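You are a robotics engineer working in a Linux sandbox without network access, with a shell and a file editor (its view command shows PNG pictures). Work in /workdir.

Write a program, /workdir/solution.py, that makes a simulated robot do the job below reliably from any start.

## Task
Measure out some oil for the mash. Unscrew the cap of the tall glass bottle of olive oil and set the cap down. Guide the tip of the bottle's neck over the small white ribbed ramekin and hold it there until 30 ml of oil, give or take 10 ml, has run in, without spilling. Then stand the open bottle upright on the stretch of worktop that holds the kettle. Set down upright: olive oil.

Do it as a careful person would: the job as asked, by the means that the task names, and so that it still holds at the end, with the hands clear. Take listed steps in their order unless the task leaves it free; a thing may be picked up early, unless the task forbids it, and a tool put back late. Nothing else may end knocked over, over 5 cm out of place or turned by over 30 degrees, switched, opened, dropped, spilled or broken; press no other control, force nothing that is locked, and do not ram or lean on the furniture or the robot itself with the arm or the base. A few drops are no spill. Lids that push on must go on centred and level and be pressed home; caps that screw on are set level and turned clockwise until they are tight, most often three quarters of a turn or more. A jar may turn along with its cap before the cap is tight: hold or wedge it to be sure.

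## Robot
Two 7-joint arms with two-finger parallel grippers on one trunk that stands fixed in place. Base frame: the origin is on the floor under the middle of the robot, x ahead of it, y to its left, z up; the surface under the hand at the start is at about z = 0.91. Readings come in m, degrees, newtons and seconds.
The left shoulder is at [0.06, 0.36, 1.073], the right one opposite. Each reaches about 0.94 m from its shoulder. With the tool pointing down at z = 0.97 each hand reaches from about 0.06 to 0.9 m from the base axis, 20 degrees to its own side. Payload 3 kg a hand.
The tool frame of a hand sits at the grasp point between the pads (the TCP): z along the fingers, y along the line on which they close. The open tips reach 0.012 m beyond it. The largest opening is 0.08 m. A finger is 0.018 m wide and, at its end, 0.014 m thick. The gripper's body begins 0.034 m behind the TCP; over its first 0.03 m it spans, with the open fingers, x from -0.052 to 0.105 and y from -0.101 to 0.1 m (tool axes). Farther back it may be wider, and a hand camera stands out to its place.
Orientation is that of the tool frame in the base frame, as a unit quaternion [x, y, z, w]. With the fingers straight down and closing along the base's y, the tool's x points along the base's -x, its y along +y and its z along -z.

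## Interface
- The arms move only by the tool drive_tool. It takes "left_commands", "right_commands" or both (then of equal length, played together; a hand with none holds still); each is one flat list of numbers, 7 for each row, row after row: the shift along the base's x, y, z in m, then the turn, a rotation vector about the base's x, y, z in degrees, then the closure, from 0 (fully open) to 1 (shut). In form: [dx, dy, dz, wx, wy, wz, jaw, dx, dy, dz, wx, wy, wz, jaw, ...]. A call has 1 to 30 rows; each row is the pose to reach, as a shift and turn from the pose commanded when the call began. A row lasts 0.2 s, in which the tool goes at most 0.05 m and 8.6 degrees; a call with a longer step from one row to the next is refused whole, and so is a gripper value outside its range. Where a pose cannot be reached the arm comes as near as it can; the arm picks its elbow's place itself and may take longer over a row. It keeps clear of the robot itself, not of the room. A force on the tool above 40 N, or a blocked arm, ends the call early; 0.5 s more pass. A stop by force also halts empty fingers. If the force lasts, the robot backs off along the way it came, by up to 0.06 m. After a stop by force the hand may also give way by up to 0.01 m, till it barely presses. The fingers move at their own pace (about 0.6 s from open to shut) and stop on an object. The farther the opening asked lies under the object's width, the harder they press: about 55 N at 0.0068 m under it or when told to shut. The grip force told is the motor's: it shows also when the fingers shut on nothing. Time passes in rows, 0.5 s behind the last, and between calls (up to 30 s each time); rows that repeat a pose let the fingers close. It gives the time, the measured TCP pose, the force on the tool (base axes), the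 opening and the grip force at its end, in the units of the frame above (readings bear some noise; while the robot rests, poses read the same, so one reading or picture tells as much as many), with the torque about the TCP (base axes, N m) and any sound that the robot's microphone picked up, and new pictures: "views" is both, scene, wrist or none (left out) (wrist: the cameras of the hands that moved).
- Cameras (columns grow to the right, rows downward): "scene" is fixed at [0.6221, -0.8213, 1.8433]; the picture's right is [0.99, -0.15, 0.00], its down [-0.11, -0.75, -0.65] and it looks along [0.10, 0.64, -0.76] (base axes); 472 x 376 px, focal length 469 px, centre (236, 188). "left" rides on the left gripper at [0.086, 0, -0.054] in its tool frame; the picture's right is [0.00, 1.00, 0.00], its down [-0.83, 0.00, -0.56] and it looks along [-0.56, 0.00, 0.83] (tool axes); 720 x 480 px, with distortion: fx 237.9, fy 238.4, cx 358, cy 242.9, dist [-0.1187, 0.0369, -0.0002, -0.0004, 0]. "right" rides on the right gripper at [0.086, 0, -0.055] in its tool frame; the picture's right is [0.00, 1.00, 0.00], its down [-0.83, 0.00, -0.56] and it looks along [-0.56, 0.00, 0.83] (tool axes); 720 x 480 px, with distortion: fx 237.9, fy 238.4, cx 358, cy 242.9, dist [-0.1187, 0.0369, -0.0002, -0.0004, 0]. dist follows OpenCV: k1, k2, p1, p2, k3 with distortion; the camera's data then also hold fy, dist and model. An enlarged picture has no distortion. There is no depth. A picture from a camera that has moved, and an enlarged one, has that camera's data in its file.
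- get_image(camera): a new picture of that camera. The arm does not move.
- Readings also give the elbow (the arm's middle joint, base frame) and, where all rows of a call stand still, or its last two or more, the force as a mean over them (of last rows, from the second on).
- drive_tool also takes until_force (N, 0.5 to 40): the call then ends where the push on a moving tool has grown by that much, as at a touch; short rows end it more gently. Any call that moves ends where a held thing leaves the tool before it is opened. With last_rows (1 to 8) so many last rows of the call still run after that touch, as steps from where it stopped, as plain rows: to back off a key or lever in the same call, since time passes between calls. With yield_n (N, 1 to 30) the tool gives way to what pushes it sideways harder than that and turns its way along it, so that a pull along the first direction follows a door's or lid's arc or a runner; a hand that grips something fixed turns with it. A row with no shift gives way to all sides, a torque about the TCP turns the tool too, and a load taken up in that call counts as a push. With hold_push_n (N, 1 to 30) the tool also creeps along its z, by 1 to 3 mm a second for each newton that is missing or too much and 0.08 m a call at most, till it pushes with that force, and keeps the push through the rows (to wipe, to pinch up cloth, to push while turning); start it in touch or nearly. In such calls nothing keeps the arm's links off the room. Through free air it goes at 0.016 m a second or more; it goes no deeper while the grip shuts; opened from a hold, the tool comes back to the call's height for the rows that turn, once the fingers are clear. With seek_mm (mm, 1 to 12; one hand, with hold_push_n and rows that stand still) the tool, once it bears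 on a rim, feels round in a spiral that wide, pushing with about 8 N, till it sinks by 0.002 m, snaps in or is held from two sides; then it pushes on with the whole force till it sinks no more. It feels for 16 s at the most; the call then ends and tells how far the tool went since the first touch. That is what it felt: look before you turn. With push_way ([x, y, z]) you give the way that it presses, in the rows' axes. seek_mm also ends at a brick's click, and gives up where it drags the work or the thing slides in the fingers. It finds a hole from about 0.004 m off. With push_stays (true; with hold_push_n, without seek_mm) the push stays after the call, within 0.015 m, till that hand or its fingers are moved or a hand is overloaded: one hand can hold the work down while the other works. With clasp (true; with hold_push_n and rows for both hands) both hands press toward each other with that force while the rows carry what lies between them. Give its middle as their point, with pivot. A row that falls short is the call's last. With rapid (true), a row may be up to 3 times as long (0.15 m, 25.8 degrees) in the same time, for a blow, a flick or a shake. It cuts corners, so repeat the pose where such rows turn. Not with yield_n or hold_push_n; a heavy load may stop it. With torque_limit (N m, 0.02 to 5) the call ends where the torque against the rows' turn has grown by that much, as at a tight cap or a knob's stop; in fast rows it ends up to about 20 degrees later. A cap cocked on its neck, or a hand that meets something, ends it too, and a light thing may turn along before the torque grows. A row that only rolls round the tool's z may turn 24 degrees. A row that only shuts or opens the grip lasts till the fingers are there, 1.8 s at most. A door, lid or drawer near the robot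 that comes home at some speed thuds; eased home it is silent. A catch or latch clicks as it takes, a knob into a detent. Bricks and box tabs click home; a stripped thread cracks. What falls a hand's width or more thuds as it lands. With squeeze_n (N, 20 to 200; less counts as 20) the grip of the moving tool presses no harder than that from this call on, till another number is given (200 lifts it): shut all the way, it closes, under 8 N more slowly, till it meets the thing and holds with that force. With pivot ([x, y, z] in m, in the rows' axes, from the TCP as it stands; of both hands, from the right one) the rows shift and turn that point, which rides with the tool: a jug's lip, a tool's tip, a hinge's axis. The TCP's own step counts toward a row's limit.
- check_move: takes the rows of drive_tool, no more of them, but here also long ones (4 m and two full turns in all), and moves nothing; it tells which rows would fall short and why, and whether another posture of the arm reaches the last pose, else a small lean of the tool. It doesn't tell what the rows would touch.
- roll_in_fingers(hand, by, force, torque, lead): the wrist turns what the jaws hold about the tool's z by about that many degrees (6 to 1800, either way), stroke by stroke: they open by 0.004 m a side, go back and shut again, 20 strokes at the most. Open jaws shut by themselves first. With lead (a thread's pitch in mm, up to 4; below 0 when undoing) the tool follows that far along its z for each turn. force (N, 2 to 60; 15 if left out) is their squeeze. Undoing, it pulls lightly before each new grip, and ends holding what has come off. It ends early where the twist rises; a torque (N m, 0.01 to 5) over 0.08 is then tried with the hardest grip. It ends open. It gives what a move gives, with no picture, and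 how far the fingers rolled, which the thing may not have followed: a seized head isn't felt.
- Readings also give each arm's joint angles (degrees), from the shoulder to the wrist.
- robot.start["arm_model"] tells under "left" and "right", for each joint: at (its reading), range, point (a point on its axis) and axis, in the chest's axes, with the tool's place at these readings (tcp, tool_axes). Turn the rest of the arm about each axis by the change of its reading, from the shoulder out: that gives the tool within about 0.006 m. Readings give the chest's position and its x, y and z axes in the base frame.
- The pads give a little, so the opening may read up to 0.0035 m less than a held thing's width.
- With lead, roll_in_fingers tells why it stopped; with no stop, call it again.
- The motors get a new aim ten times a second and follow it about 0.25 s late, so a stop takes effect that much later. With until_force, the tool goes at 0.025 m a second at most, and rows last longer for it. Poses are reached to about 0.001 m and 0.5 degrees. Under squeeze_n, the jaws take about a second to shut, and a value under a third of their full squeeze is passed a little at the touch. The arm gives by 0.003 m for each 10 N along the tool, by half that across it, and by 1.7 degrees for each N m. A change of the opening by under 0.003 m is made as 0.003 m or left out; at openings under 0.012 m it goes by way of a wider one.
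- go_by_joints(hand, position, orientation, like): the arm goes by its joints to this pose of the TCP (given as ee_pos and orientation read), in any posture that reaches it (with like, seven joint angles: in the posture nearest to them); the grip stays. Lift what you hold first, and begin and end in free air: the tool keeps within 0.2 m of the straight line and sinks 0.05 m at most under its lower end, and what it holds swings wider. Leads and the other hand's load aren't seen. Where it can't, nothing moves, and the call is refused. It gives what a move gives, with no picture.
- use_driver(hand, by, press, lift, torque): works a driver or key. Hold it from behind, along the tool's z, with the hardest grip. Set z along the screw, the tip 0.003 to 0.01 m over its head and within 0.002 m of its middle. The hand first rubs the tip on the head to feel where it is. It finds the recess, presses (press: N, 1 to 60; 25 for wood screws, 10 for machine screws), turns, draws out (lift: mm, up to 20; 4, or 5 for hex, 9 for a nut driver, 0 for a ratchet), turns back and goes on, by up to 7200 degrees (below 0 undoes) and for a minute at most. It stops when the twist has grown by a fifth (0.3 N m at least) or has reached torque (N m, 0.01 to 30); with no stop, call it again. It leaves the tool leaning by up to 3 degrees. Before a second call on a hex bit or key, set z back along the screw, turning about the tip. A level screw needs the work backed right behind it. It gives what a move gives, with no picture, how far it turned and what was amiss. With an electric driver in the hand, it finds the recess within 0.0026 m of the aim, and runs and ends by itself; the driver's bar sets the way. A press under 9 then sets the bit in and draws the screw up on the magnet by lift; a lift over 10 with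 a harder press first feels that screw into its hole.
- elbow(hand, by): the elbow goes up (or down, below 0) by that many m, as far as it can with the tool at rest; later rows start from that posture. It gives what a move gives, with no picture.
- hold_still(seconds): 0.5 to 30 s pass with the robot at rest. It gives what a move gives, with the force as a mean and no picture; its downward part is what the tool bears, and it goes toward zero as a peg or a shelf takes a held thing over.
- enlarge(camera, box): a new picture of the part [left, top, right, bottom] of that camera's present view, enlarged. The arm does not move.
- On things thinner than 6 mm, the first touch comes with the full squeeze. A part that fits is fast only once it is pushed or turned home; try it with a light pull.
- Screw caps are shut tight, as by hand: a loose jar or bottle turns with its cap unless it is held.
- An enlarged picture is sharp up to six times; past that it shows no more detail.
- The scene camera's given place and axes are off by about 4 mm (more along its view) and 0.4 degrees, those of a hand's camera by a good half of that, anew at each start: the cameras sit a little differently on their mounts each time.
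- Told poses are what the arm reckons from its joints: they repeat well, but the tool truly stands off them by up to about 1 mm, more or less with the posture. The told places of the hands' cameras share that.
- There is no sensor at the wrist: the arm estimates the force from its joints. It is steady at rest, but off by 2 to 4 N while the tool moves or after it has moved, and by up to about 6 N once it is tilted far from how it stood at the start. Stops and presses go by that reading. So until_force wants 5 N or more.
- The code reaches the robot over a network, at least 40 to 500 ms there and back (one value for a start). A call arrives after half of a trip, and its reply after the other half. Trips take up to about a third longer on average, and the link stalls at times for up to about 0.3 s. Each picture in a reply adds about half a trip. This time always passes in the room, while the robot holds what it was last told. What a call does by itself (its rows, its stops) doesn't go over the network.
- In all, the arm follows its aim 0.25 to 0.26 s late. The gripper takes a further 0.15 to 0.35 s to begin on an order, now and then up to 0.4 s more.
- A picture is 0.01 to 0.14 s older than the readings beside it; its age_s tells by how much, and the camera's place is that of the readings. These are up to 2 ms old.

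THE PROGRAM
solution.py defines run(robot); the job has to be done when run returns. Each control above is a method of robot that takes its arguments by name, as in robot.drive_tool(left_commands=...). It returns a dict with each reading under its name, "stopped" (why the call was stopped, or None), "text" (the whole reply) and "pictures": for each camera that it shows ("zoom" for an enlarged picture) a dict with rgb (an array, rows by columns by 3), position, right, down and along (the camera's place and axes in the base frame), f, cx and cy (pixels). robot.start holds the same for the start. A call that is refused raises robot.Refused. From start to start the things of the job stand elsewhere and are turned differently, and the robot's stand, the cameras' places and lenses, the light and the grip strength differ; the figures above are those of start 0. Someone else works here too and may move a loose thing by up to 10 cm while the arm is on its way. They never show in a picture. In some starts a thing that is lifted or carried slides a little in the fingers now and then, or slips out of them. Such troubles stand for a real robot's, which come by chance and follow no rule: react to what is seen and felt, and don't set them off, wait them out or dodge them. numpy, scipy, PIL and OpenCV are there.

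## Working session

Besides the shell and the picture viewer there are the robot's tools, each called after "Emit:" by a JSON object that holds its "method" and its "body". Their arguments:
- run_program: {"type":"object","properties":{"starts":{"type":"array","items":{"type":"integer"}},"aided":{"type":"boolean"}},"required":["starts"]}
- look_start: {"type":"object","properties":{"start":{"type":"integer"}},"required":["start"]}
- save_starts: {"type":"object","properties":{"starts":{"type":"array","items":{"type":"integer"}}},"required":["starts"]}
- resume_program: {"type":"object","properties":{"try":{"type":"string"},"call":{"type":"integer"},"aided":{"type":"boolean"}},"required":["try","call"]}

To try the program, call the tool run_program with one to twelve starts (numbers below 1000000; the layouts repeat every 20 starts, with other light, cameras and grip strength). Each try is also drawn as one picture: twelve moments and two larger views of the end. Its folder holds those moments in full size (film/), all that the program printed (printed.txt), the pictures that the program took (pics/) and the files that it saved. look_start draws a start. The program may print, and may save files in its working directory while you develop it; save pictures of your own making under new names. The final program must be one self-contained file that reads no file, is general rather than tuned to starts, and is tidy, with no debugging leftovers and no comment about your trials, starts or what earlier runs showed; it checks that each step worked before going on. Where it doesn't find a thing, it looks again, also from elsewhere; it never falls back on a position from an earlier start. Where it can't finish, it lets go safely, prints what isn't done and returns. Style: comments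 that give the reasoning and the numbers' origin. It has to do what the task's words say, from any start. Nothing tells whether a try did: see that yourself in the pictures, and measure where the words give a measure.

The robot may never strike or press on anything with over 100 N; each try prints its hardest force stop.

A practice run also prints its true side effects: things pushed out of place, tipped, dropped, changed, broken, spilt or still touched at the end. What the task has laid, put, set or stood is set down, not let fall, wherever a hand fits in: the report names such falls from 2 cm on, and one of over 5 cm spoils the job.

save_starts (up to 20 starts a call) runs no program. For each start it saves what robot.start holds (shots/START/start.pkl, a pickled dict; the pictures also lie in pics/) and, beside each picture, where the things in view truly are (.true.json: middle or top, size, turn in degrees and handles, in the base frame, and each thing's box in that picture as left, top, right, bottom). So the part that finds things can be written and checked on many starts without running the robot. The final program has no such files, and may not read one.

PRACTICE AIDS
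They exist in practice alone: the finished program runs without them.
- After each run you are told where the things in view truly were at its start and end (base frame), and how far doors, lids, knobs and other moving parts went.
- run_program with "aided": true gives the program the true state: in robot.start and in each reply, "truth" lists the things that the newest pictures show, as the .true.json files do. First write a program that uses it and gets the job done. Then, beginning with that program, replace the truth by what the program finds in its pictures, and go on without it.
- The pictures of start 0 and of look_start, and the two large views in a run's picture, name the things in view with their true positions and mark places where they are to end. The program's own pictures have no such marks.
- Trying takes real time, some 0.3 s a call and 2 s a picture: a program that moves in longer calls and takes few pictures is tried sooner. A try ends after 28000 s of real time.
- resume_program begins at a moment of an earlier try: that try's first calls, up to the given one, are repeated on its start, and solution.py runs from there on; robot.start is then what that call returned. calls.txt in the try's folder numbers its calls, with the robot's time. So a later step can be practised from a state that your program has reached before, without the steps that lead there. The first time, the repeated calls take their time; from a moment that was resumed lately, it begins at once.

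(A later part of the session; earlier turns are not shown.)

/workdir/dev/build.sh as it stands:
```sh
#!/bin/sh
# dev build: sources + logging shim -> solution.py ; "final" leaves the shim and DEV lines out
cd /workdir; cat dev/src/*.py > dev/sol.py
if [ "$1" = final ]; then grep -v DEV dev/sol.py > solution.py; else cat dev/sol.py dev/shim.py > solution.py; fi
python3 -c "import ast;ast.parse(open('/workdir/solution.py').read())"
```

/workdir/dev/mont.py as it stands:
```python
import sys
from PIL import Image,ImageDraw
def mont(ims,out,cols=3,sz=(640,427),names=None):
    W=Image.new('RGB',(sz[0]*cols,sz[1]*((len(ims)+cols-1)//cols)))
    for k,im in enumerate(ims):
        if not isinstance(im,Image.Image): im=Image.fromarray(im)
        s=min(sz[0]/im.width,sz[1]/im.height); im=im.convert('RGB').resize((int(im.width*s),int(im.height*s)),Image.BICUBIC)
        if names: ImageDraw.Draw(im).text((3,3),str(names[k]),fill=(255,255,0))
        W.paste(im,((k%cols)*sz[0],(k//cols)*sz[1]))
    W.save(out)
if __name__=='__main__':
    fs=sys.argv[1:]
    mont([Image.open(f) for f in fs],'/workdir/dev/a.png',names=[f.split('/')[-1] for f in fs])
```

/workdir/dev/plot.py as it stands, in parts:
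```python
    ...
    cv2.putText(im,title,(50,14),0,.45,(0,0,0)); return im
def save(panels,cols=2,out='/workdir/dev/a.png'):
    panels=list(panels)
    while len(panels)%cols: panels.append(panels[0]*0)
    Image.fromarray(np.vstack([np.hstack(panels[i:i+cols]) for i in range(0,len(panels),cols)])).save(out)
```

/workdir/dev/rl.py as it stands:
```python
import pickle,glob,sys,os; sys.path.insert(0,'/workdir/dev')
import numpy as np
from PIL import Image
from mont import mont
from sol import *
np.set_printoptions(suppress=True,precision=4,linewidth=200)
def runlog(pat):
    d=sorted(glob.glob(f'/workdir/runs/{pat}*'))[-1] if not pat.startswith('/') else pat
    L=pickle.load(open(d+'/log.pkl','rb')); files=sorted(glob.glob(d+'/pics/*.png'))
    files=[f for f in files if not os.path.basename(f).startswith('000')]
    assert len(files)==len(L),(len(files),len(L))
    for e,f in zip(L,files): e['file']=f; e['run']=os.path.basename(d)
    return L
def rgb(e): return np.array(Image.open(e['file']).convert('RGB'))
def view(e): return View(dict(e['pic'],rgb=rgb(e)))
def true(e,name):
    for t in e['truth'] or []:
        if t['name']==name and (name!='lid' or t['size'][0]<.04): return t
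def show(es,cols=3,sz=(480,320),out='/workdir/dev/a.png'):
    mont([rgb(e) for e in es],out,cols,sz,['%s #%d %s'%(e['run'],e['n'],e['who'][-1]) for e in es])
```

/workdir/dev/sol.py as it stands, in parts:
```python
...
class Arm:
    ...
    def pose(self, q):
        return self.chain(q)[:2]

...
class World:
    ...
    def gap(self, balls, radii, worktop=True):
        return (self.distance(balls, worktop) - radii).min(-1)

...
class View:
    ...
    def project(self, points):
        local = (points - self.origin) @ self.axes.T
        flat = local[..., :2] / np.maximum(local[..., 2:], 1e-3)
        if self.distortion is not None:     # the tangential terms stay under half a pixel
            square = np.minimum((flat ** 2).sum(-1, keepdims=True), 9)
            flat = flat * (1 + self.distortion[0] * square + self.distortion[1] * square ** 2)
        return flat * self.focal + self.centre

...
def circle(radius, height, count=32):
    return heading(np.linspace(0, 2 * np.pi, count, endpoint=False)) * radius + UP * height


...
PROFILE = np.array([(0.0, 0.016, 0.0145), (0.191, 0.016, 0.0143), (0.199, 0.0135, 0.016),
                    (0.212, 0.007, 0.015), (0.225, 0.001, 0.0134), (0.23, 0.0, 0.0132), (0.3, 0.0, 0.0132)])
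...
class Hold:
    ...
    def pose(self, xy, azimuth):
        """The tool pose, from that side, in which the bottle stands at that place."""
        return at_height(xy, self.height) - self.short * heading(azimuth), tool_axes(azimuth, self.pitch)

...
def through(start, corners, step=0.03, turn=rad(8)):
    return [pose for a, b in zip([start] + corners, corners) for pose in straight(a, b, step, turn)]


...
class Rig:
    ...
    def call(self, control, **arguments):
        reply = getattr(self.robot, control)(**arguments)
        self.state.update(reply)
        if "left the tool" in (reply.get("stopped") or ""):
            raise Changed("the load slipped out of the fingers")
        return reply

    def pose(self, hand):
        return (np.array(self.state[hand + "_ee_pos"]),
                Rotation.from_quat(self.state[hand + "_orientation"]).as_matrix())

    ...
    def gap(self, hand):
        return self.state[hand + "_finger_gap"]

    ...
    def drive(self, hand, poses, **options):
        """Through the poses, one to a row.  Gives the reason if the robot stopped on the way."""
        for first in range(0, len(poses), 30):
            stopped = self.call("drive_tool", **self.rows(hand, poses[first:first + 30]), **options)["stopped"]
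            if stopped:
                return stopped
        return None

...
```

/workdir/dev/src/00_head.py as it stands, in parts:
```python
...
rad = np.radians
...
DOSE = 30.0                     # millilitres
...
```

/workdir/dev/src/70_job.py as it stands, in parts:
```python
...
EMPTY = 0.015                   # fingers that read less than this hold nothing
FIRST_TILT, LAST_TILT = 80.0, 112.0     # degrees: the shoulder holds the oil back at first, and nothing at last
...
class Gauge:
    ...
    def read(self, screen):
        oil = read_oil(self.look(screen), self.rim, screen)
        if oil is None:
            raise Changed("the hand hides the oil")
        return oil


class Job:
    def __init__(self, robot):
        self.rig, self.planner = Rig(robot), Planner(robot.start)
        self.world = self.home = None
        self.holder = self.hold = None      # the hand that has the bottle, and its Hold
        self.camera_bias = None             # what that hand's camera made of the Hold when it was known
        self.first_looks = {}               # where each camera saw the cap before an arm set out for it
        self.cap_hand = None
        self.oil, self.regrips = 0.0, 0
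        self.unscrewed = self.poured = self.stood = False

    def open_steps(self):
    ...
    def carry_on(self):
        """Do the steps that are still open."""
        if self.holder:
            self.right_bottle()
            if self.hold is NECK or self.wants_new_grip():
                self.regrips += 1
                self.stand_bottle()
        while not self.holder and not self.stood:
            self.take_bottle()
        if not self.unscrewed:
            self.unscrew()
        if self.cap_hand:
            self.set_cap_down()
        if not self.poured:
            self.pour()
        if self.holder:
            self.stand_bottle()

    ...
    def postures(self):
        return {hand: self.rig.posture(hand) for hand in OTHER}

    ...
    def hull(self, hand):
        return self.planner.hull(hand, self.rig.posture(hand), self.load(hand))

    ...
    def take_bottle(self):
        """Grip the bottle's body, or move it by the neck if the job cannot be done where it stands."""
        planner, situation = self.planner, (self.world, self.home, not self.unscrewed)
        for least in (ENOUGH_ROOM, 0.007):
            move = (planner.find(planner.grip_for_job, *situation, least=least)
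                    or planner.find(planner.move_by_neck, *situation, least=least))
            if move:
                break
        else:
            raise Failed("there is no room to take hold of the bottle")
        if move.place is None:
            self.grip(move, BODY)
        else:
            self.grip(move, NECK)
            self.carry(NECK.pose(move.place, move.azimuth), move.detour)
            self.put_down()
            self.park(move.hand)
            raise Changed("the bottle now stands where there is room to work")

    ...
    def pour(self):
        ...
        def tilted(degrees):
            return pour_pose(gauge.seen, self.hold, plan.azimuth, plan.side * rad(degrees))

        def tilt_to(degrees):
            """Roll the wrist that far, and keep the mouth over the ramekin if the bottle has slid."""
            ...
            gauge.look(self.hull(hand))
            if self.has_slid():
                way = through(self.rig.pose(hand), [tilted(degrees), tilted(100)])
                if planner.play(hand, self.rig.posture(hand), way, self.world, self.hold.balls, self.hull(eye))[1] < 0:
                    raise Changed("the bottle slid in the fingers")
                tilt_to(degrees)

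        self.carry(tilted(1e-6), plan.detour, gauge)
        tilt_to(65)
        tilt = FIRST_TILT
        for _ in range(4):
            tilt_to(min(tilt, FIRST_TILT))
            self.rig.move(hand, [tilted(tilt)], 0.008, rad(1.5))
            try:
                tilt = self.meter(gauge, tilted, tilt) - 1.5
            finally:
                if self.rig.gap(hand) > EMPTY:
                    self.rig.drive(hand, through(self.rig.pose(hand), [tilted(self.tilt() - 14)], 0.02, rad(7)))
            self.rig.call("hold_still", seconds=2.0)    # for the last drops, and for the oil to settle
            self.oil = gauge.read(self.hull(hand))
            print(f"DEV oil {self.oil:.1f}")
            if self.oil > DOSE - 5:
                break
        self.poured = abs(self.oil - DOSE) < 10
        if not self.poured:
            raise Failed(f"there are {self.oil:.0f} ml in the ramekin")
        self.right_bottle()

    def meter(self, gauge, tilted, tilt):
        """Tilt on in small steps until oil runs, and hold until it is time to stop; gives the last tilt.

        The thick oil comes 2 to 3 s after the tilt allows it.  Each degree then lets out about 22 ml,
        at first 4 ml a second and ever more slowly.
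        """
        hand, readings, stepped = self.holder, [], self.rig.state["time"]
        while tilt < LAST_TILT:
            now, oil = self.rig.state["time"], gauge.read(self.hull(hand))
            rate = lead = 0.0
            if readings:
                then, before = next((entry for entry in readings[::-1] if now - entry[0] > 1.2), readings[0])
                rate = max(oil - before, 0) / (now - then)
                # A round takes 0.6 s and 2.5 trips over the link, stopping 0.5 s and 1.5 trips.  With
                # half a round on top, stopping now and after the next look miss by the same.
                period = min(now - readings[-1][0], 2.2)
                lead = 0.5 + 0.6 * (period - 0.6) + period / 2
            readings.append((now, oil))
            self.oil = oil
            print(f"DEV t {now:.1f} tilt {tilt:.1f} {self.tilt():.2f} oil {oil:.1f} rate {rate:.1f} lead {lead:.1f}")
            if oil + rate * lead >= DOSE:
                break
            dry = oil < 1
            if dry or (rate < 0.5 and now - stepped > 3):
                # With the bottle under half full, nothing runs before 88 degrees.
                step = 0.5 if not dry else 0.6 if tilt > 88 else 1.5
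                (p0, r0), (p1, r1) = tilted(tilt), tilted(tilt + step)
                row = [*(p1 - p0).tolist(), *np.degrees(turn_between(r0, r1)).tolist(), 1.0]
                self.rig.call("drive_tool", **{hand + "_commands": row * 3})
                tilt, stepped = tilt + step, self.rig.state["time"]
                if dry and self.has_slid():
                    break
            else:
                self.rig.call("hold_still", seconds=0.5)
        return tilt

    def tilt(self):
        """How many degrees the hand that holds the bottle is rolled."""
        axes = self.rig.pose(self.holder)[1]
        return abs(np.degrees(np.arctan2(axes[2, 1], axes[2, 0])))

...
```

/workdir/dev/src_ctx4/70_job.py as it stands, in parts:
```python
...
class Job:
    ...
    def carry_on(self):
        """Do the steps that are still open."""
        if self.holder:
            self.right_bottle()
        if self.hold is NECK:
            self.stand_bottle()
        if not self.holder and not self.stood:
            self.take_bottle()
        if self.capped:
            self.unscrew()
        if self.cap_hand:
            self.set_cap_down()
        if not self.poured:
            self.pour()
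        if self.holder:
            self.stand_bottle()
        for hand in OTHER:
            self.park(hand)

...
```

```bash
cd /workdir; cat > dev/ed.py <<'EOF'
def sub(path, pairs):
    path='/workdir/dev/src/'+path if '/' not in path else path
    s=open(path).read()
    for a,b in pairs:
        assert s.count(a)==1,(path,a,s.count(a))
        s=s.replace(a,b)
    open(path,'w').write(s)
def between(path,a,b,new):
    path='/workdir/dev/src/'+path if '/' not in path else path
    s=open(path).read(); assert s.count(a)==1,(a,s.count(a))
    i=s.index(a); j=s.index(b,i) if b else len(s)
    open(path,'w').write(s[:i]+new+s[j:])
EOF
python3 - <<'EOF'
import sys; sys.path.insert(0,'/workdir/dev')
from ed import *
sub('70_job.py',[
('        while not self.holder and not self.stood:','        if not self.holder and not self.stood:'),
('(self.world, self.home, not self.unscrewed)','(self.world, self.postures(), not self.unscrewed)'),
('''        self.oil, self.regrips = 0.0, 0
''','''        self.oil, self.regrips = 0.0, 0
        self.next_tilt = FIRST_TILT         # where metering starts, or goes on after a pause
'''),
('''    def meter(self, gauge, tilted, tilt):
        """Tilt on in small steps until oil runs, and hold until it is time to stop; gives the last tilt.
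''','''    def meter(self, gauge, tilted):
        """Tilt on in small steps until oil runs, and hold until it is time to stop.
'''),
('''        hand, readings, stepped = self.holder, [], self.rig.state["time"]
''','''        hand, tilt, readings, stepped = self.holder, self.next_tilt, [], self.rig.state["time"]
'''),
('''            self.oil = oil
            print(f"DEV t''','''            self.oil, self.next_tilt = oil, tilt - 1.5
            print(f"DEV t'''),
('''                self.rig.call("hold_still", seconds=0.5)
        return tilt
''','''                self.rig.call("hold_still", seconds=0.5)
'''),
])
between('70_job.py','        tilt_to(65)\n','        self.poured = abs(','''        tilt_to(self.next_tilt - 12)
        self.oil = gauge.read(self.hull(hand))
        for _ in range(6):
            if self.oil > DOSE - 5:
                break
            tilt_to(self.next_tilt)
            try:
                self.meter(gauge, tilted)
            finally:
                if self.rig.gap(hand) > EMPTY:
                    self.rig.drive(hand, through(self.rig.pose(hand), [tilted(self.tilt() - 14)], 0.02, rad(7)))
            self.rig.call("hold_still", seconds=2.0)    # for the last drops, and for the oil to settle
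            self.oil = gauge.read(self.hull(hand))
            print(f"DEV oil {self.oil:.1f}")
''')
EOF
sh dev/build.sh
```

```text
(no output)
```

Emit:
{"method": "run_program", "body": {"starts": [0,3], "aided": true}}

```text
start 0: the program ran to its end; ended at 298 s after 235 calls; force stops 0; side effects: none; picture: runs/024_start0/film.png
truly, at the start (base frame, m): olive oil bottle middle [0.734, -0.205, 1.054], turned -48.0 degrees; ramekin middle [0.737, 0.039, 0.933], turned 50.0 degrees; right kitchen unit worktop top [0.788, -0.149, 0.91], turned -90.0 degrees; lid middle [0.734, -0.205, 1.191], turned -48.0 degrees; kettle lid middle [0.898, -0.226, 1.125], turned to -0.0 degrees (shut 0.0, open 82.0); tumbler middle [0.657, -0.35, 0.956], turned 180.0 degrees
truly, at the end (base frame, m): olive oil bottle middle [0.7, -0.104, 1.054], turned -104.0 degrees; ramekin middle [0.737, 0.039, 0.933], turned 50.0 degrees; right kitchen unit worktop top [0.788, -0.149, 0.91], turned -90.0 degrees
truly, parts that move: kettle lid turns from 0 (shut) to 82 (open) degrees: -0 at the start, -0 to -0 on the way, -0 at the end; kettle switch turns from 0 (shut) to 14 (open) degrees: 0 at the start, 0 to 0 on the way, 0 at the end; kitchen unit cupboard drawer slides from 0 (shut) to 475 (open) mm: 0 at the start, 0 to 0 on the way, 0 at the end; microwave door turns from 0 (shut) to 100 (open) degrees: 0 at the start, 0 to 0 on the way, 0 at the end; tap spout turns from 0 (shut) to 60 (open) degrees: 0 at the start, 0 to 0 on the way, 0 at the end
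Planning anew: the bottle now stands where there is room to work.
Done: 31 ml of oil are in the ramekin, and the open bottle stands on the worktop.

start 3: the program ran to its end; ended at 179 s after 157 calls; force stops 0; side effects: none; picture: runs/024_start3/film.png
truly, at the start (base frame, m): olive oil bottle middle [0.579, 0.043, 1.054], turned 38.0 degrees; ramekin middle [0.754, -0.005, 0.933], turned -149.0 degrees; right kitchen unit worktop top [0.788, -0.149, 0.91], turned -90.0 degrees; lid middle [0.579, 0.043, 1.191], turned 38.0 degrees
truly, at the end (base frame, m): olive oil bottle middle [0.616, 0.032, 1.054], turned 72.0 degrees; ramekin middle [0.754, -0.005, 0.933], turned -149.0 degrees; right kitchen unit worktop top [0.788, -0.149, 0.91], turned -90.0 degrees
truly, parts that move: kettle lid turns from 0 (shut) to 82 (open) degrees: -0 at the start, -0 to -0 on the way, -0 at the end; kitchen unit cupboard drawer slides from 0 (shut) to 475 (open) mm: 0 at the start, 0 to 0 on the way, 0 at the end; kettle switch turns from 0 (shut) to 14 (open) degrees: 0 at the start, 0 to 0 on the way, 0 at the end
Planning anew: the bottle slid in the fingers.
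Done: 26 ml of oil are in the ramekin, and the open bottle stands on the worktop.
```

```bash
cd /workdir; ls runs/024_start0; grep -v "^#" runs/024_start0/log.txt | cut -c1-150; echo; grep -v "^#" runs/024_start3/log.txt | cut -c1-150
```

```text
calls.txt
film
film.png
log.pkl
log.txt
pics
printed.txt
solution.py
      TRUE olive oil bottle (0.734, -0.205, 1.054, -48.0, 0)
      TRUE ramekin (0.737, 0.039, 0.933, 50.0, 0)
      TRUE lid (0.734, -0.205, 1.191, -48.0, 0)
DEV bottle right [ 0.732  -0.2025] 223 0.82
DEV ramekin right [0.733 0.041] 0.81
DEV confirm scene [0.    0.005] 0.89
DEV confirm scene [0.    0.005] 0.89
      TRUE tumbler (0.657, -0.35, 0.956, 180.0, 0)
DEV confirm scene [0.    0.005] 0.88
DEV confirm scene [0.    0.005] 0.88
DEV confirm scene [0.    0.005] 0.88
DEV centre [ 0.743 -0.208] [ 0.011  -0.0055] 0.20
DEV confirm scene [0.    0.005] 0.89
      TRUE olive oil bottle (0.734, -0.206, 1.054, -48.0, 0)
      TRUE lid (0.734, -0.206, 1.192, -48.0, 0)
      TRUE olive oil bottle (0.734, -0.206, 1.087, -48.0, 0)
      TRUE lid (0.734, -0.206, 1.225, -48.0, 0)
      TRUE olive oil bottle (0.704, -0.194, 1.088, -51.0, 0)
      TRUE lid (0.705, -0.194, 1.226, -51.0, 0)
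      TRUE olive oil bottle (0.676, -0.182, 1.088, -56.0, 0)
      TRUE lid (0.676, -0.183, 1.225, -56.0, 0)
      TRUE olive oil bottle (0.649, -0.171, 1.087, -58.0, 0)
      TRUE lid (0.648, -0.171, 1.225, -58.0, 0)
      TRUE olive oil bottle (0.621, -0.159, 1.087, -59.0, 0)
      TRUE lid (0.62, -0.159, 1.225, -59.0, 0)
      TRUE olive oil bottle (0.62, -0.159, 1.073, -59.0, 0)
      TRUE lid (0.62, -0.159, 1.21, -59.0, 0)
      TRUE olive oil bottle (0.62, -0.16, 1.054, -59.0, 0)
      TRUE lid (0.62, -0.16, 1.192, -60.0, 0)
      TRUE olive oil bottle (0.621, -0.159, 1.054, -59.0, 0)
      TRUE lid (0.621, -0.159, 1.191, -59.0, 0)
DEV stood [ 0.6286 -0.1629] [ 0.004  -0.0005] 0.25
Planning anew: the bottle now stands where there is room to work.
DEV bottle right [ 0.6206 -0.1587] 212 0.81
DEV ramekin right [0.7325 0.0405] 0.81
DEV confirm scene [-0.003  0.008] 0.90
DEV confirm scene [-0.002  0.008] 0.87
DEV confirm scene [-0.002  0.009] 0.88
DEV confirm scene [-0.003  0.008] 0.89
DEV confirm scene [-0.003  0.009] 0.89
DEV centre [ 0.6241 -0.1572] [0.0035 0.0015] 0.59
DEV confirm scene [-0.003  0.009] 0.90
DEV bias [-0.0021 -0.0017 -0.0452] 0.47
      TRUE lid (0.62, -0.159, 1.191, -59.0, 0)
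      TRUE lid (0.621, -0.159, 1.191, -59.0, 0)
DEV look_at_cap [ 0.6217 -0.1628] 0.41 (array([ 0.6247, -0.1618]), np.float32(0.7279214))
DEV look_at_cap [ 0.6197 -0.1568] 0.71 (array([ 0.6182, -0.1582]), np.float32(0.7683548))
DEV cap [ 0.6247 -0.1618] [ 0.6182 -0.1582] [ 0.6227 -0.1578]
      TRUE lid (0.621, -0.16, 1.2, -9.0, 0)
      TRUE lid (0.621, -0.16, 1.251, -9.0, 0)
      TRUE lid (0.523, -0.36, 1.307, -29.0, 47)
      TRUE lid (0.607, -0.344, 1.218, -55.0, 34)
      TRUE lid (0.684, -0.337, 1.134, -101.0, 18)
      TRUE lid (0.756, -0.35, 1.064, -151.0, 2)
      TRUE lid (0.798, -0.37, 0.973, -152.0, 0)
      TRUE olive oil bottle (0.62, -0.159, 1.054, -59.0, 0)
      TRUE lid (0.797, -0.37, 0.929, -152.0, 0)
      TRUE lid (0.797, -0.371, 0.92, -152.0, 0)
DEV look_at_cap [ 0.7975 -0.3703] 0.61 (array([ 0.797 , -0.3714]), np.float32(0.65371543))
DEV gauge [0.7349 0.0418 0.9594] 0.77 0.82 [0.0024 0.0013]
      TRUE olive oil bottle (0.62, -0.159, 1.089, -59.0, 0)
DEV hold 0.1199 0.0054 0.4 0.45
      TRUE olive oil bottle (0.641, -0.145, 1.09, -70.0, 0)
      TRUE olive oil bottle (0.641, -0.145, 1.089, -70.0, 0)
DEV hold 0.1206 0.0083 2.7 0.43
      TRUE olive oil bottle (0.661, -0.133, 1.089, -81.0, 0)
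DEV hold 0.1204 0.0059 1.2 0.45
      TRUE olive oil bottle (0.68, -0.119, 1.088, -92.0, 0)
      TRUE olive oil bottle (0.681, -0.119, 1.089, -92.0, 0)
DEV hold 0.1192 0.0089 2.5 0.43
      TRUE olive oil bottle (0.701, -0.106, 1.09, -103.0, 0)
DEV hold 0.1195 0.0068 0.6 0.45
      TRUE olive oil bottle (0.703, -0.094, 1.051, -106.0, 68)
DEV hold 0.1224 0.0089 3.7 0.44
      TRUE olive oil bottle (0.701, -0.103, 1.036, -111.0, 80)
DEV hold 0.1218 0.0088 3.9 0.43
DEV t 181.3 tilt 80.0 79.90 oil 0.0 rate 0.0 lead 0.0
      TRUE olive oil bottle (0.701, -0.104, 1.036, -113.0, 81)
DEV hold 0.1219 0.0100 4.8 0.39
      TRUE olive oil bottle (0.711, -0.094, 1.051, -105.0, 68)
DEV oil 0.0
      TRUE olive oil bottle (0.711, -0.102, 1.038, -110.0, 78)
      TRUE olive oil bottle (0.71, -0.102, 1.038, -110.0, 78)
DEV hold 0.1215 0.0092 4.1 0.44
      TRUE olive oil bottle (0.71, -0.102, 1.039, -110.0, 78)
DEV t 190.1 tilt 78.5 78.04 oil 0.0 rate 0.0 lead 0.0
      TRUE olive oil bottle (0.711, -0.102, 1.037, -111.0, 80)
DEV hold 0.1214 0.0092 3.8 0.43
DEV t 192.6 tilt 80.0 79.65 oil 0.0 rate 0.0 lead 2.6
      TRUE olive oil bottle (0.71, -0.104, 1.036, -113.0, 81)
DEV hold 0.1215 0.0094 4.2 0.42
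DEV t 194.7 tilt 81.5 81.16 oil 0.0 rate 0.0 lead 2.4
      TRUE olive oil bottle (0.71, -0.104, 1.036, -115.0, 82)
DEV hold 0.1217 0.0089 3.8 0.34
DEV t 196.9 tilt 83.0 82.48 oil 0.0 rate 0.0 lead 2.6
      TRUE olive oil bottle (0.71, -0.104, 1.035, -119.0, 84)
DEV hold 0.1211 0.0036 -1.6 0.28
      TRUE olive oil bottle (0.699, -0.094, 1.048, -106.0, 70)
DEV oil 0.0
      TRUE olive oil bottle (0.697, -0.101, 1.036, -112.0, 81)
DEV hold 0.1215 0.0097 4.5 0.42
      TRUE olive oil bottle (0.71, -0.104, 1.036, -110.0, 82)
      TRUE olive oil bottle (0.71, -0.104, 1.036, -109.0, 82)
DEV hold 0.1214 0.0113 5.5 0.39
      TRUE olive oil bottle (0.71, -0.104, 1.036, -110.0, 82)
DEV t 207.3 tilt 81.5 81.73 oil 0.0 rate 0.0 lead 0.0
      TRUE olive oil bottle (0.71, -0.105, 1.035, -111.0, 83)
DEV hold 0.1214 0.0085 3.2 0.34
DEV t 209.8 tilt 83.0 82.94 oil 0.0 rate 0.0 lead 2.6
      TRUE olive oil bottle (0.71, -0.104, 1.035, -114.0, 85)
      TRUE olive oil bottle (0.71, -0.105, 1.035, -114.0, 85)
DEV hold 0.1218 0.0094 4.0 0.28
DEV t 211.9 tilt 84.5 84.55 oil 0.0 rate 0.0 lead 2.4
      TRUE olive oil bottle (0.709, -0.105, 1.034, -119.0, 86)
DEV hold 0.1213 0.0054 -0.0 0.40
      TRUE olive oil bottle (0.701, -0.097, 1.047, -106.0, 72)
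DEV oil 0.0
      TRUE olive oil bottle (0.7, -0.102, 1.035, -113.0, 83)
DEV hold 0.1217 0.0092 4.0 0.34
DEV t 220.4 tilt 83.0 82.91 oil 0.0 rate 0.0 lead 0.0
      TRUE olive oil bottle (0.7, -0.103, 1.035, -116.0, 84)
DEV hold 0.1214 0.0092 4.0 0.31
DEV t 222.8 tilt 84.5 84.17 oil 0.0 rate 0.0 lead 2.6
      TRUE olive oil bottle (0.7, -0.103, 1.033, -121.0, 86)
DEV hold 0.1209 0.0077 2.3 0.28
      TRUE olive oil bottle (0.7, -0.103, 1.034, -121.0, 86)
DEV t 225.0 tilt 86.0 85.56 oil 0.0 rate 0.0 lead 2.6
      TRUE olive oil bottle (0.7, -0.103, 1.033, -133.0, 87)
DEV hold 0.1210 0.0043 -0.9 0.41
DEV t 227.2 tilt 87.5 87.27 oil 0.0 rate 0.0 lead 2.6
      TRUE olive oil bottle (0.699, -0.103, 1.033, -155.0, 89)
DEV hold 0.1209 0.0047 -0.4 0.42
      TRUE olive oil bottle (0.699, -0.103, 1.033, -154.0, 89)
DEV t 229.3 tilt 89.0 88.82 oil 0.0 rate 0.0 lead 2.5
      TRUE olive oil bottle (0.699, -0.103, 1.033, -165.0, 89)
DEV hold 0.1212 0.0047 -0.8 0.41
      TRUE olive oil bottle (0.699, -0.103, 1.032, -165.0, 89)
DEV t 231.5 tilt 89.6 89.12 oil 0.0 rate 0.0 lead 2.6
      TRUE olive oil bottle (0.699, -0.103, 1.032, 171.0, 90)
DEV hold 0.1214 0.0065 1.2 0.41
DEV t 233.7 tilt 90.2 89.93 oil 0.0 rate 0.0 lead 2.6
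      TRUE olive oil bottle (0.699, -0.103, 1.032, 155.0, 90)
DEV hold 0.1207 0.0014 -3.9 0.37
DEV t 235.8 tilt 90.8 90.56 oil 0.0 rate 0.0 lead 2.5
      TRUE olive oil bottle (0.699, -0.103, 1.032, 132.0, 91)
DEV hold 0.1209 0.0071 1.5 0.39
DEV t 238.0 tilt 91.4 91.24 oil 0.0 rate 0.0 lead 2.6
      TRUE olive oil bottle (0.699, -0.103, 1.032, 122.0, 92)
DEV hold 0.1209 0.0070 1.4 0.39
DEV t 240.2 tilt 92.0 91.77 oil 0.0 rate 0.0 lead 2.6
      TRUE olive oil bottle (0.699, -0.103, 1.031, 115.0, 92)
DEV hold 0.1208 0.0073 1.5 0.40
DEV t 242.3 tilt 92.6 92.23 oil 0.0 rate 0.0 lead 2.5
      TRUE olive oil bottle (0.699, -0.103, 1.03, 106.0, 93)
DEV hold 0.1206 0.0064 0.6 0.40
DEV t 244.5 tilt 93.2 93.09 oil 0.0 rate 0.0 lead 2.6
      TRUE olive oil bottle (0.699, -0.102, 1.03, 103.0, 94)
DEV hold 0.1207 0.0067 0.8 0.40
DEV t 246.6 tilt 93.8 93.61 oil 0.0 rate 0.0 lead 2.4
      TRUE olive oil bottle (0.699, -0.102, 1.03, 100.0, 94)
DEV hold 0.1202 0.0062 0.2 0.40
DEV t 248.8 tilt 94.4 94.13 oil 0.0 rate 0.0 lead 2.6
      TRUE olive oil bottle (0.699, -0.102, 1.03, 98.0, 95)
DEV hold 0.1206 0.0064 0.4 0.40
DEV t 250.9 tilt 95.0 94.65 oil 1.9 rate 0.9 lead 2.4
DEV t 253.0 tilt 95.0 94.65 oil 6.0 rate 2.0 lead 2.4
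DEV t 254.5 tilt 95.0 94.65 oil 9.0 rate 2.0 lead 1.8
DEV t 255.9 tilt 95.0 94.65 oil 12.4 rate 2.4 lead 1.7
DEV t 257.4 tilt 95.0 94.65 oil 17.7 rate 3.5 lead 1.8
DEV t 258.9 tilt 95.0 94.65 oil 21.6 rate 2.7 lead 1.8
DEV t 260.3 tilt 95.0 94.65 oil 22.5 rate 0.6 lead 1.7
DEV t 261.8 tilt 95.0 94.65 oil 24.7 rate 1.5 lead 1.8
DEV t 263.3 tilt 95.0 94.65 oil 26.5 rate 1.2 lead 1.8
DEV t 264.7 tilt 95.0 94.65 oil 26.5 rate 0.0 lead 1.7
      TRUE olive oil bottle (0.699, -0.102, 1.03, 96.0, 95)
DEV t 266.3 tilt 95.5 95.23 oil 27.4 rate 0.6 lead 1.9
DEV t 267.8 tilt 95.5 95.23 oil 30.5 rate 2.1 lead 1.8
      TRUE olive oil bottle (0.7, -0.102, 1.035, -112.0, 81)
      TRUE olive oil bottle (0.7, -0.101, 1.035, -111.0, 81)
DEV oil 31.4
      TRUE olive oil bottle (0.7, -0.104, 1.091, -104.0, 0)
      TRUE olive oil bottle (0.7, -0.104, 1.092, -104.0, 0)
DEV hold 0.1199 0.0105 4.8 0.46
      TRUE olive oil bottle (0.699, -0.104, 1.092, -104.0, 0)
DEV hold 0.1195 0.0053 -0.2 0.42
      TRUE olive oil bottle (0.7, -0.104, 1.074, -104.0, 0)
      TRUE olive oil bottle (0.7, -0.104, 1.054, -104.0, 0)
DEV stood [ 0.7031 -0.1049] [-0.  0.] 0.56
Done: 31 ml of oil are in the ramekin, and the open bottle stands on the worktop.

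      TRUE olive oil bottle (0.579, 0.043, 1.054, 38.0, 0)
      TRUE ramekin (0.754, -0.005, 0.933, -149.0, 0)
      TRUE lid (0.579, 0.043, 1.191, 38.0, 0)
DEV bottle right [0.5728 0.0378] 307 0.25
DEV bottle left [0.5777 0.0437] 308 0.58
DEV ramekin right [ 0.7494 -0.0045] 0.79
DEV confirm scene [0.002 0.004] 0.76
DEV confirm scene [0.001 0.004] 0.80
      TRUE tumbler (0.69, -0.297, 0.956, 180.0, 0)
DEV confirm scene [0.001 0.005] 0.74
DEV confirm scene [0.001 0.004] 0.71
DEV centre [0.5832 0.0467] [0.0055 0.003 ] 0.69
DEV confirm scene [0.001 0.004] 0.67
      TRUE lid (0.579, 0.043, 1.192, 38.0, 0)
DEV bias [-0.0031  0.0028  0.0113] 0.50
DEV look_at_cap [0.5836 0.0438] 0.40 (array([0.5843, 0.0428]), np.float32(0.7847798))
DEV look_at_cap [0.5766 0.0428] 0.82 (array([0.5752, 0.044 ]), np.float32(0.7887946))
DEV cap [0.5843 0.0428] [0.5752 0.044 ] [0.5806 0.0448]
      TRUE lid (0.579, 0.044, 1.2, 88.0, 0)
      TRUE lid (0.578, 0.044, 1.25, 88.0, 0)
      TRUE lid (0.627, -0.08, 1.304, 71.0, 16)
      TRUE lid (0.717, -0.115, 0.976, 77.0, 0)
      TRUE lid (0.716, -0.115, 0.931, 78.0, 0)
      TRUE lid (0.716, -0.115, 0.92, 78.0, 0)
DEV look_at_cap [ 0.7159 -0.1153] 0.55 (array([ 0.7075, -0.1222]), np.float32(0.6283483))
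DEV gauge [ 0.7596 -0.0094  0.9594] 0.88 0.96 [ 0.0103 -0.0049]
      TRUE olive oil bottle (0.579, 0.043, 1.089, 38.0, 0)
DEV hold 0.1194 0.0008 -3.4 0.50
      TRUE olive oil bottle (0.596, 0.042, 1.083, 55.0, 0)
      TRUE olive oil bottle (0.596, 0.041, 1.083, 55.0, 0)
DEV hold 0.1267 0.0035 -1.6 0.52
Planning anew: the bottle slid in the fingers.
      TRUE olive oil bottle (0.596, 0.042, 1.083, 55.0, 0)
DEV ramekin right [ 0.7582 -0.0035] 0.83
DEV gauge [ 0.7589 -0.0084  0.9583] 0.89 0.93 [ 0.0006 -0.0049]
      TRUE olive oil bottle (0.596, 0.042, 1.089, 55.0, 0)
DEV hold 0.1269 0.0046 -0.5 0.52
      TRUE olive oil bottle (0.606, 0.038, 1.089, 63.0, 0)
      TRUE olive oil bottle (0.606, 0.039, 1.089, 63.0, 0)
DEV hold 0.1268 0.0052 -0.1 0.53
      TRUE olive oil bottle (0.616, 0.033, 1.09, 72.0, 1)
DEV hold 0.1272 0.0041 -1.8 0.55
      TRUE olive oil bottle (0.616, 0.034, 1.089, 72.0, 0)
      TRUE olive oil bottle (0.623, 0.033, 1.05, 72.0, 68)
DEV hold 0.1276 0.0046 -0.4 0.51
      TRUE olive oil bottle (0.614, 0.034, 1.035, 72.0, 80)
DEV hold 0.1272 0.0020 -3.2 0.49
DEV t 108.0 tilt 80.0 80.03 oil 0.0 rate 0.0 lead 0.0
      TRUE olive oil bottle (0.613, 0.034, 1.035, 72.0, 81)
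DEV hold 0.1267 0.0020 -3.3 0.48
DEV t 109.7 tilt 81.5 81.36 oil 0.0 rate 0.0 lead 2.0
      TRUE olive oil bottle (0.612, 0.034, 1.034, 72.0, 83)
DEV hold 0.1269 0.0016 -3.5 0.47
DEV t 111.4 tilt 83.0 83.07 oil 0.0 rate 0.0 lead 2.0
      TRUE olive oil bottle (0.612, 0.034, 1.034, 72.0, 85)
DEV hold 0.1269 0.0004 -5.1 0.46
DEV t 113.0 tilt 84.5 84.71 oil 0.0 rate 0.0 lead 1.9
      TRUE olive oil bottle (0.612, 0.034, 1.033, 72.0, 86)
DEV hold 0.1267 0.0017 -3.2 0.45
      TRUE olive oil bottle (0.612, 0.035, 1.033, 72.0, 86)
DEV t 114.7 tilt 86.0 86.03 oil 0.0 rate 0.0 lead 2.0
      TRUE olive oil bottle (0.612, 0.035, 1.033, 72.0, 87)
DEV hold 0.1271 0.0035 -2.0 0.45
DEV t 116.4 tilt 87.5 87.36 oil 0.0 rate 0.0 lead 2.0
      TRUE olive oil bottle (0.612, 0.035, 1.032, 72.0, 89)
DEV hold 0.1271 0.0031 -2.2 0.48
DEV t 118.0 tilt 89.0 88.93 oil 0.0 rate 0.0 lead 1.9
      TRUE olive oil bottle (0.612, 0.035, 1.032, 72.0, 90)
DEV hold 0.1270 0.0039 -2.0 0.48
DEV t 119.7 tilt 89.6 89.64 oil 0.0 rate 0.0 lead 2.0
DEV hold 0.1270 0.0045 -1.2 0.47
DEV t 121.3 tilt 90.2 90.12 oil 0.0 rate 0.0 lead 1.9
      TRUE olive oil bottle (0.612, 0.035, 1.032, 72.0, 91)
DEV hold 0.1267 0.0028 -2.9 0.48
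DEV t 123.0 tilt 90.8 90.88 oil 0.0 rate 0.0 lead 2.0
DEV hold 0.1267 0.0047 -1.5 0.47
DEV t 124.6 tilt 91.4 91.28 oil 0.0 rate 0.0 lead 1.9
      TRUE olive oil bottle (0.611, 0.035, 1.031, 72.0, 92)
DEV hold 0.1269 0.0043 -1.3 0.46
DEV t 126.4 tilt 92.0 91.90 oil 0.0 rate 0.0 lead 2.1
      TRUE olive oil bottle (0.611, 0.035, 1.031, 72.0, 93)
DEV hold 0.1270 0.0039 -1.6 0.48
DEV t 128.0 tilt 92.6 92.69 oil 0.0 rate 0.0 lead 1.9
DEV hold 0.1271 0.0044 -1.3 0.48
DEV t 129.7 tilt 93.2 93.09 oil 0.0 rate 0.0 lead 2.0
      TRUE olive oil bottle (0.611, 0.035, 1.031, 72.0, 94)
DEV hold 0.1270 0.0043 -1.4 0.47
DEV t 131.3 tilt 93.8 93.65 oil 0.0 rate 0.0 lead 1.9
DEV hold 0.1270 0.0042 -1.2 0.47
DEV t 133.0 tilt 94.4 94.18 oil 2.5 rate 1.5 lead 2.0
DEV t 134.6 tilt 94.4 94.18 oil 6.0 rate 2.2 lead 1.9
DEV t 135.8 tilt 94.4 94.18 oil 9.0 rate 2.5 lead 1.5
DEV t 137.0 tilt 94.4 94.18 oil 12.1 rate 2.5 lead 1.5
DEV t 138.1 tilt 94.4 94.18 oil 17.7 rate 3.8 lead 1.3
DEV t 139.3 tilt 94.4 94.18 oil 19.0 rate 1.1 lead 1.5
DEV t 140.4 tilt 94.4 94.18 oil 23.4 rate 2.5 lead 1.3
DEV t 141.6 tilt 94.4 94.18 oil 24.7 rate 2.5 lead 1.5
DEV t 142.7 tilt 94.4 94.18 oil 25.2 rate 0.8 lead 1.3
DEV t 143.9 tilt 94.4 94.18 oil 27.4 rate 1.8 lead 1.5
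      TRUE olive oil bottle (0.614, 0.035, 1.035, 72.0, 81)
      TRUE olive oil bottle (0.614, 0.035, 1.034, 72.0, 81)
DEV oil 25.6
      TRUE olive oil bottle (0.617, 0.034, 1.089, 72.0, 1)
      TRUE olive oil bottle (0.616, 0.034, 1.089, 72.0, 1)
DEV hold 0.1270 0.0039 -1.4 0.53
      TRUE olive oil bottle (0.616, 0.034, 1.09, 72.0, 1)
DEV hold 0.1265 0.0036 -1.8 0.53
      TRUE olive oil bottle (0.616, 0.03, 1.075, 72.0, 1)
      TRUE olive oil bottle (0.616, 0.03, 1.054, 72.0, 1)
      TRUE olive oil bottle (0.616, 0.032, 1.054, 72.0, 0)
DEV stood [0.618  0.0365] [0.002  0.0055] 0.73
Done: 26 ml of oil are in the ramekin, and the open bottle stands on the worktop.
```

View /workdir/runs/024_start0/film.png

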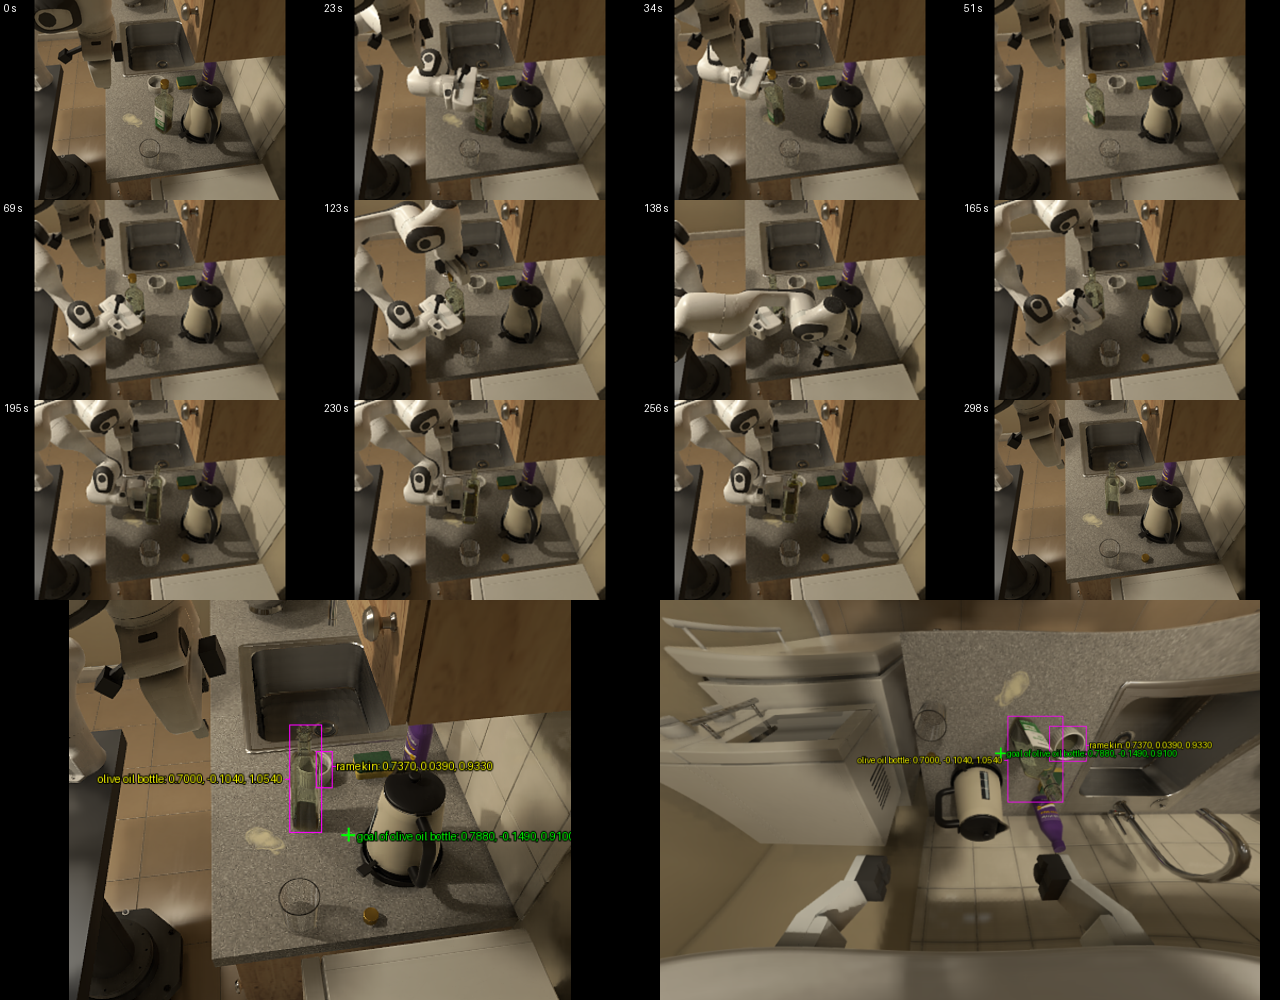

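```bash
cd /workdir; cat > /tmp/c.py <<'EOF'
import sys; sys.path.insert(0,'dev')
from rl import *
E=[e for r in ('024_start0','024_start3') for e in runlog(r) if e['kind']!='zoom' and 0.05<e['state'][e['camera']+'_finger_gap']<0.07]
print(len(E)); S=[E[i] for i in (0,3,8,14,-1,-8)]
ims=[]
for e in S:
    h=e['camera']; s=e['state']; p=np.array(s[h+'_ee_pos']); R=Rotation.from_quat(s[h+'_orientation']).as_matrix(); v=view(e); im=rgb(e).copy()
    H=0.12 if e['run'][-1]=='0' else .127
    for z in np.arange(0.11,0.26,0.01):
        f,r=(np.interp(z,PROFILE[:,0],c) for c in PROFILE.T[1:])
        for sg in (-1,1):
            q=v.project(p+R@np.array([z-H,sg*(f+r*.85),0.004-f-r*.5])); cv2.circle(im,tuple(int(x) for x in q),2,(255,0,0),-1)
            if sg>0: cv2.putText(im,'%d'%round(z*100),(int(q[0])+8,int(q[1])+4),0,.4,(255,255,0))
    ims.append(im)
mont(ims,'dev/a.png',2,(720,480))
EOF
python3 /tmp/c.py
```

```text
61
```

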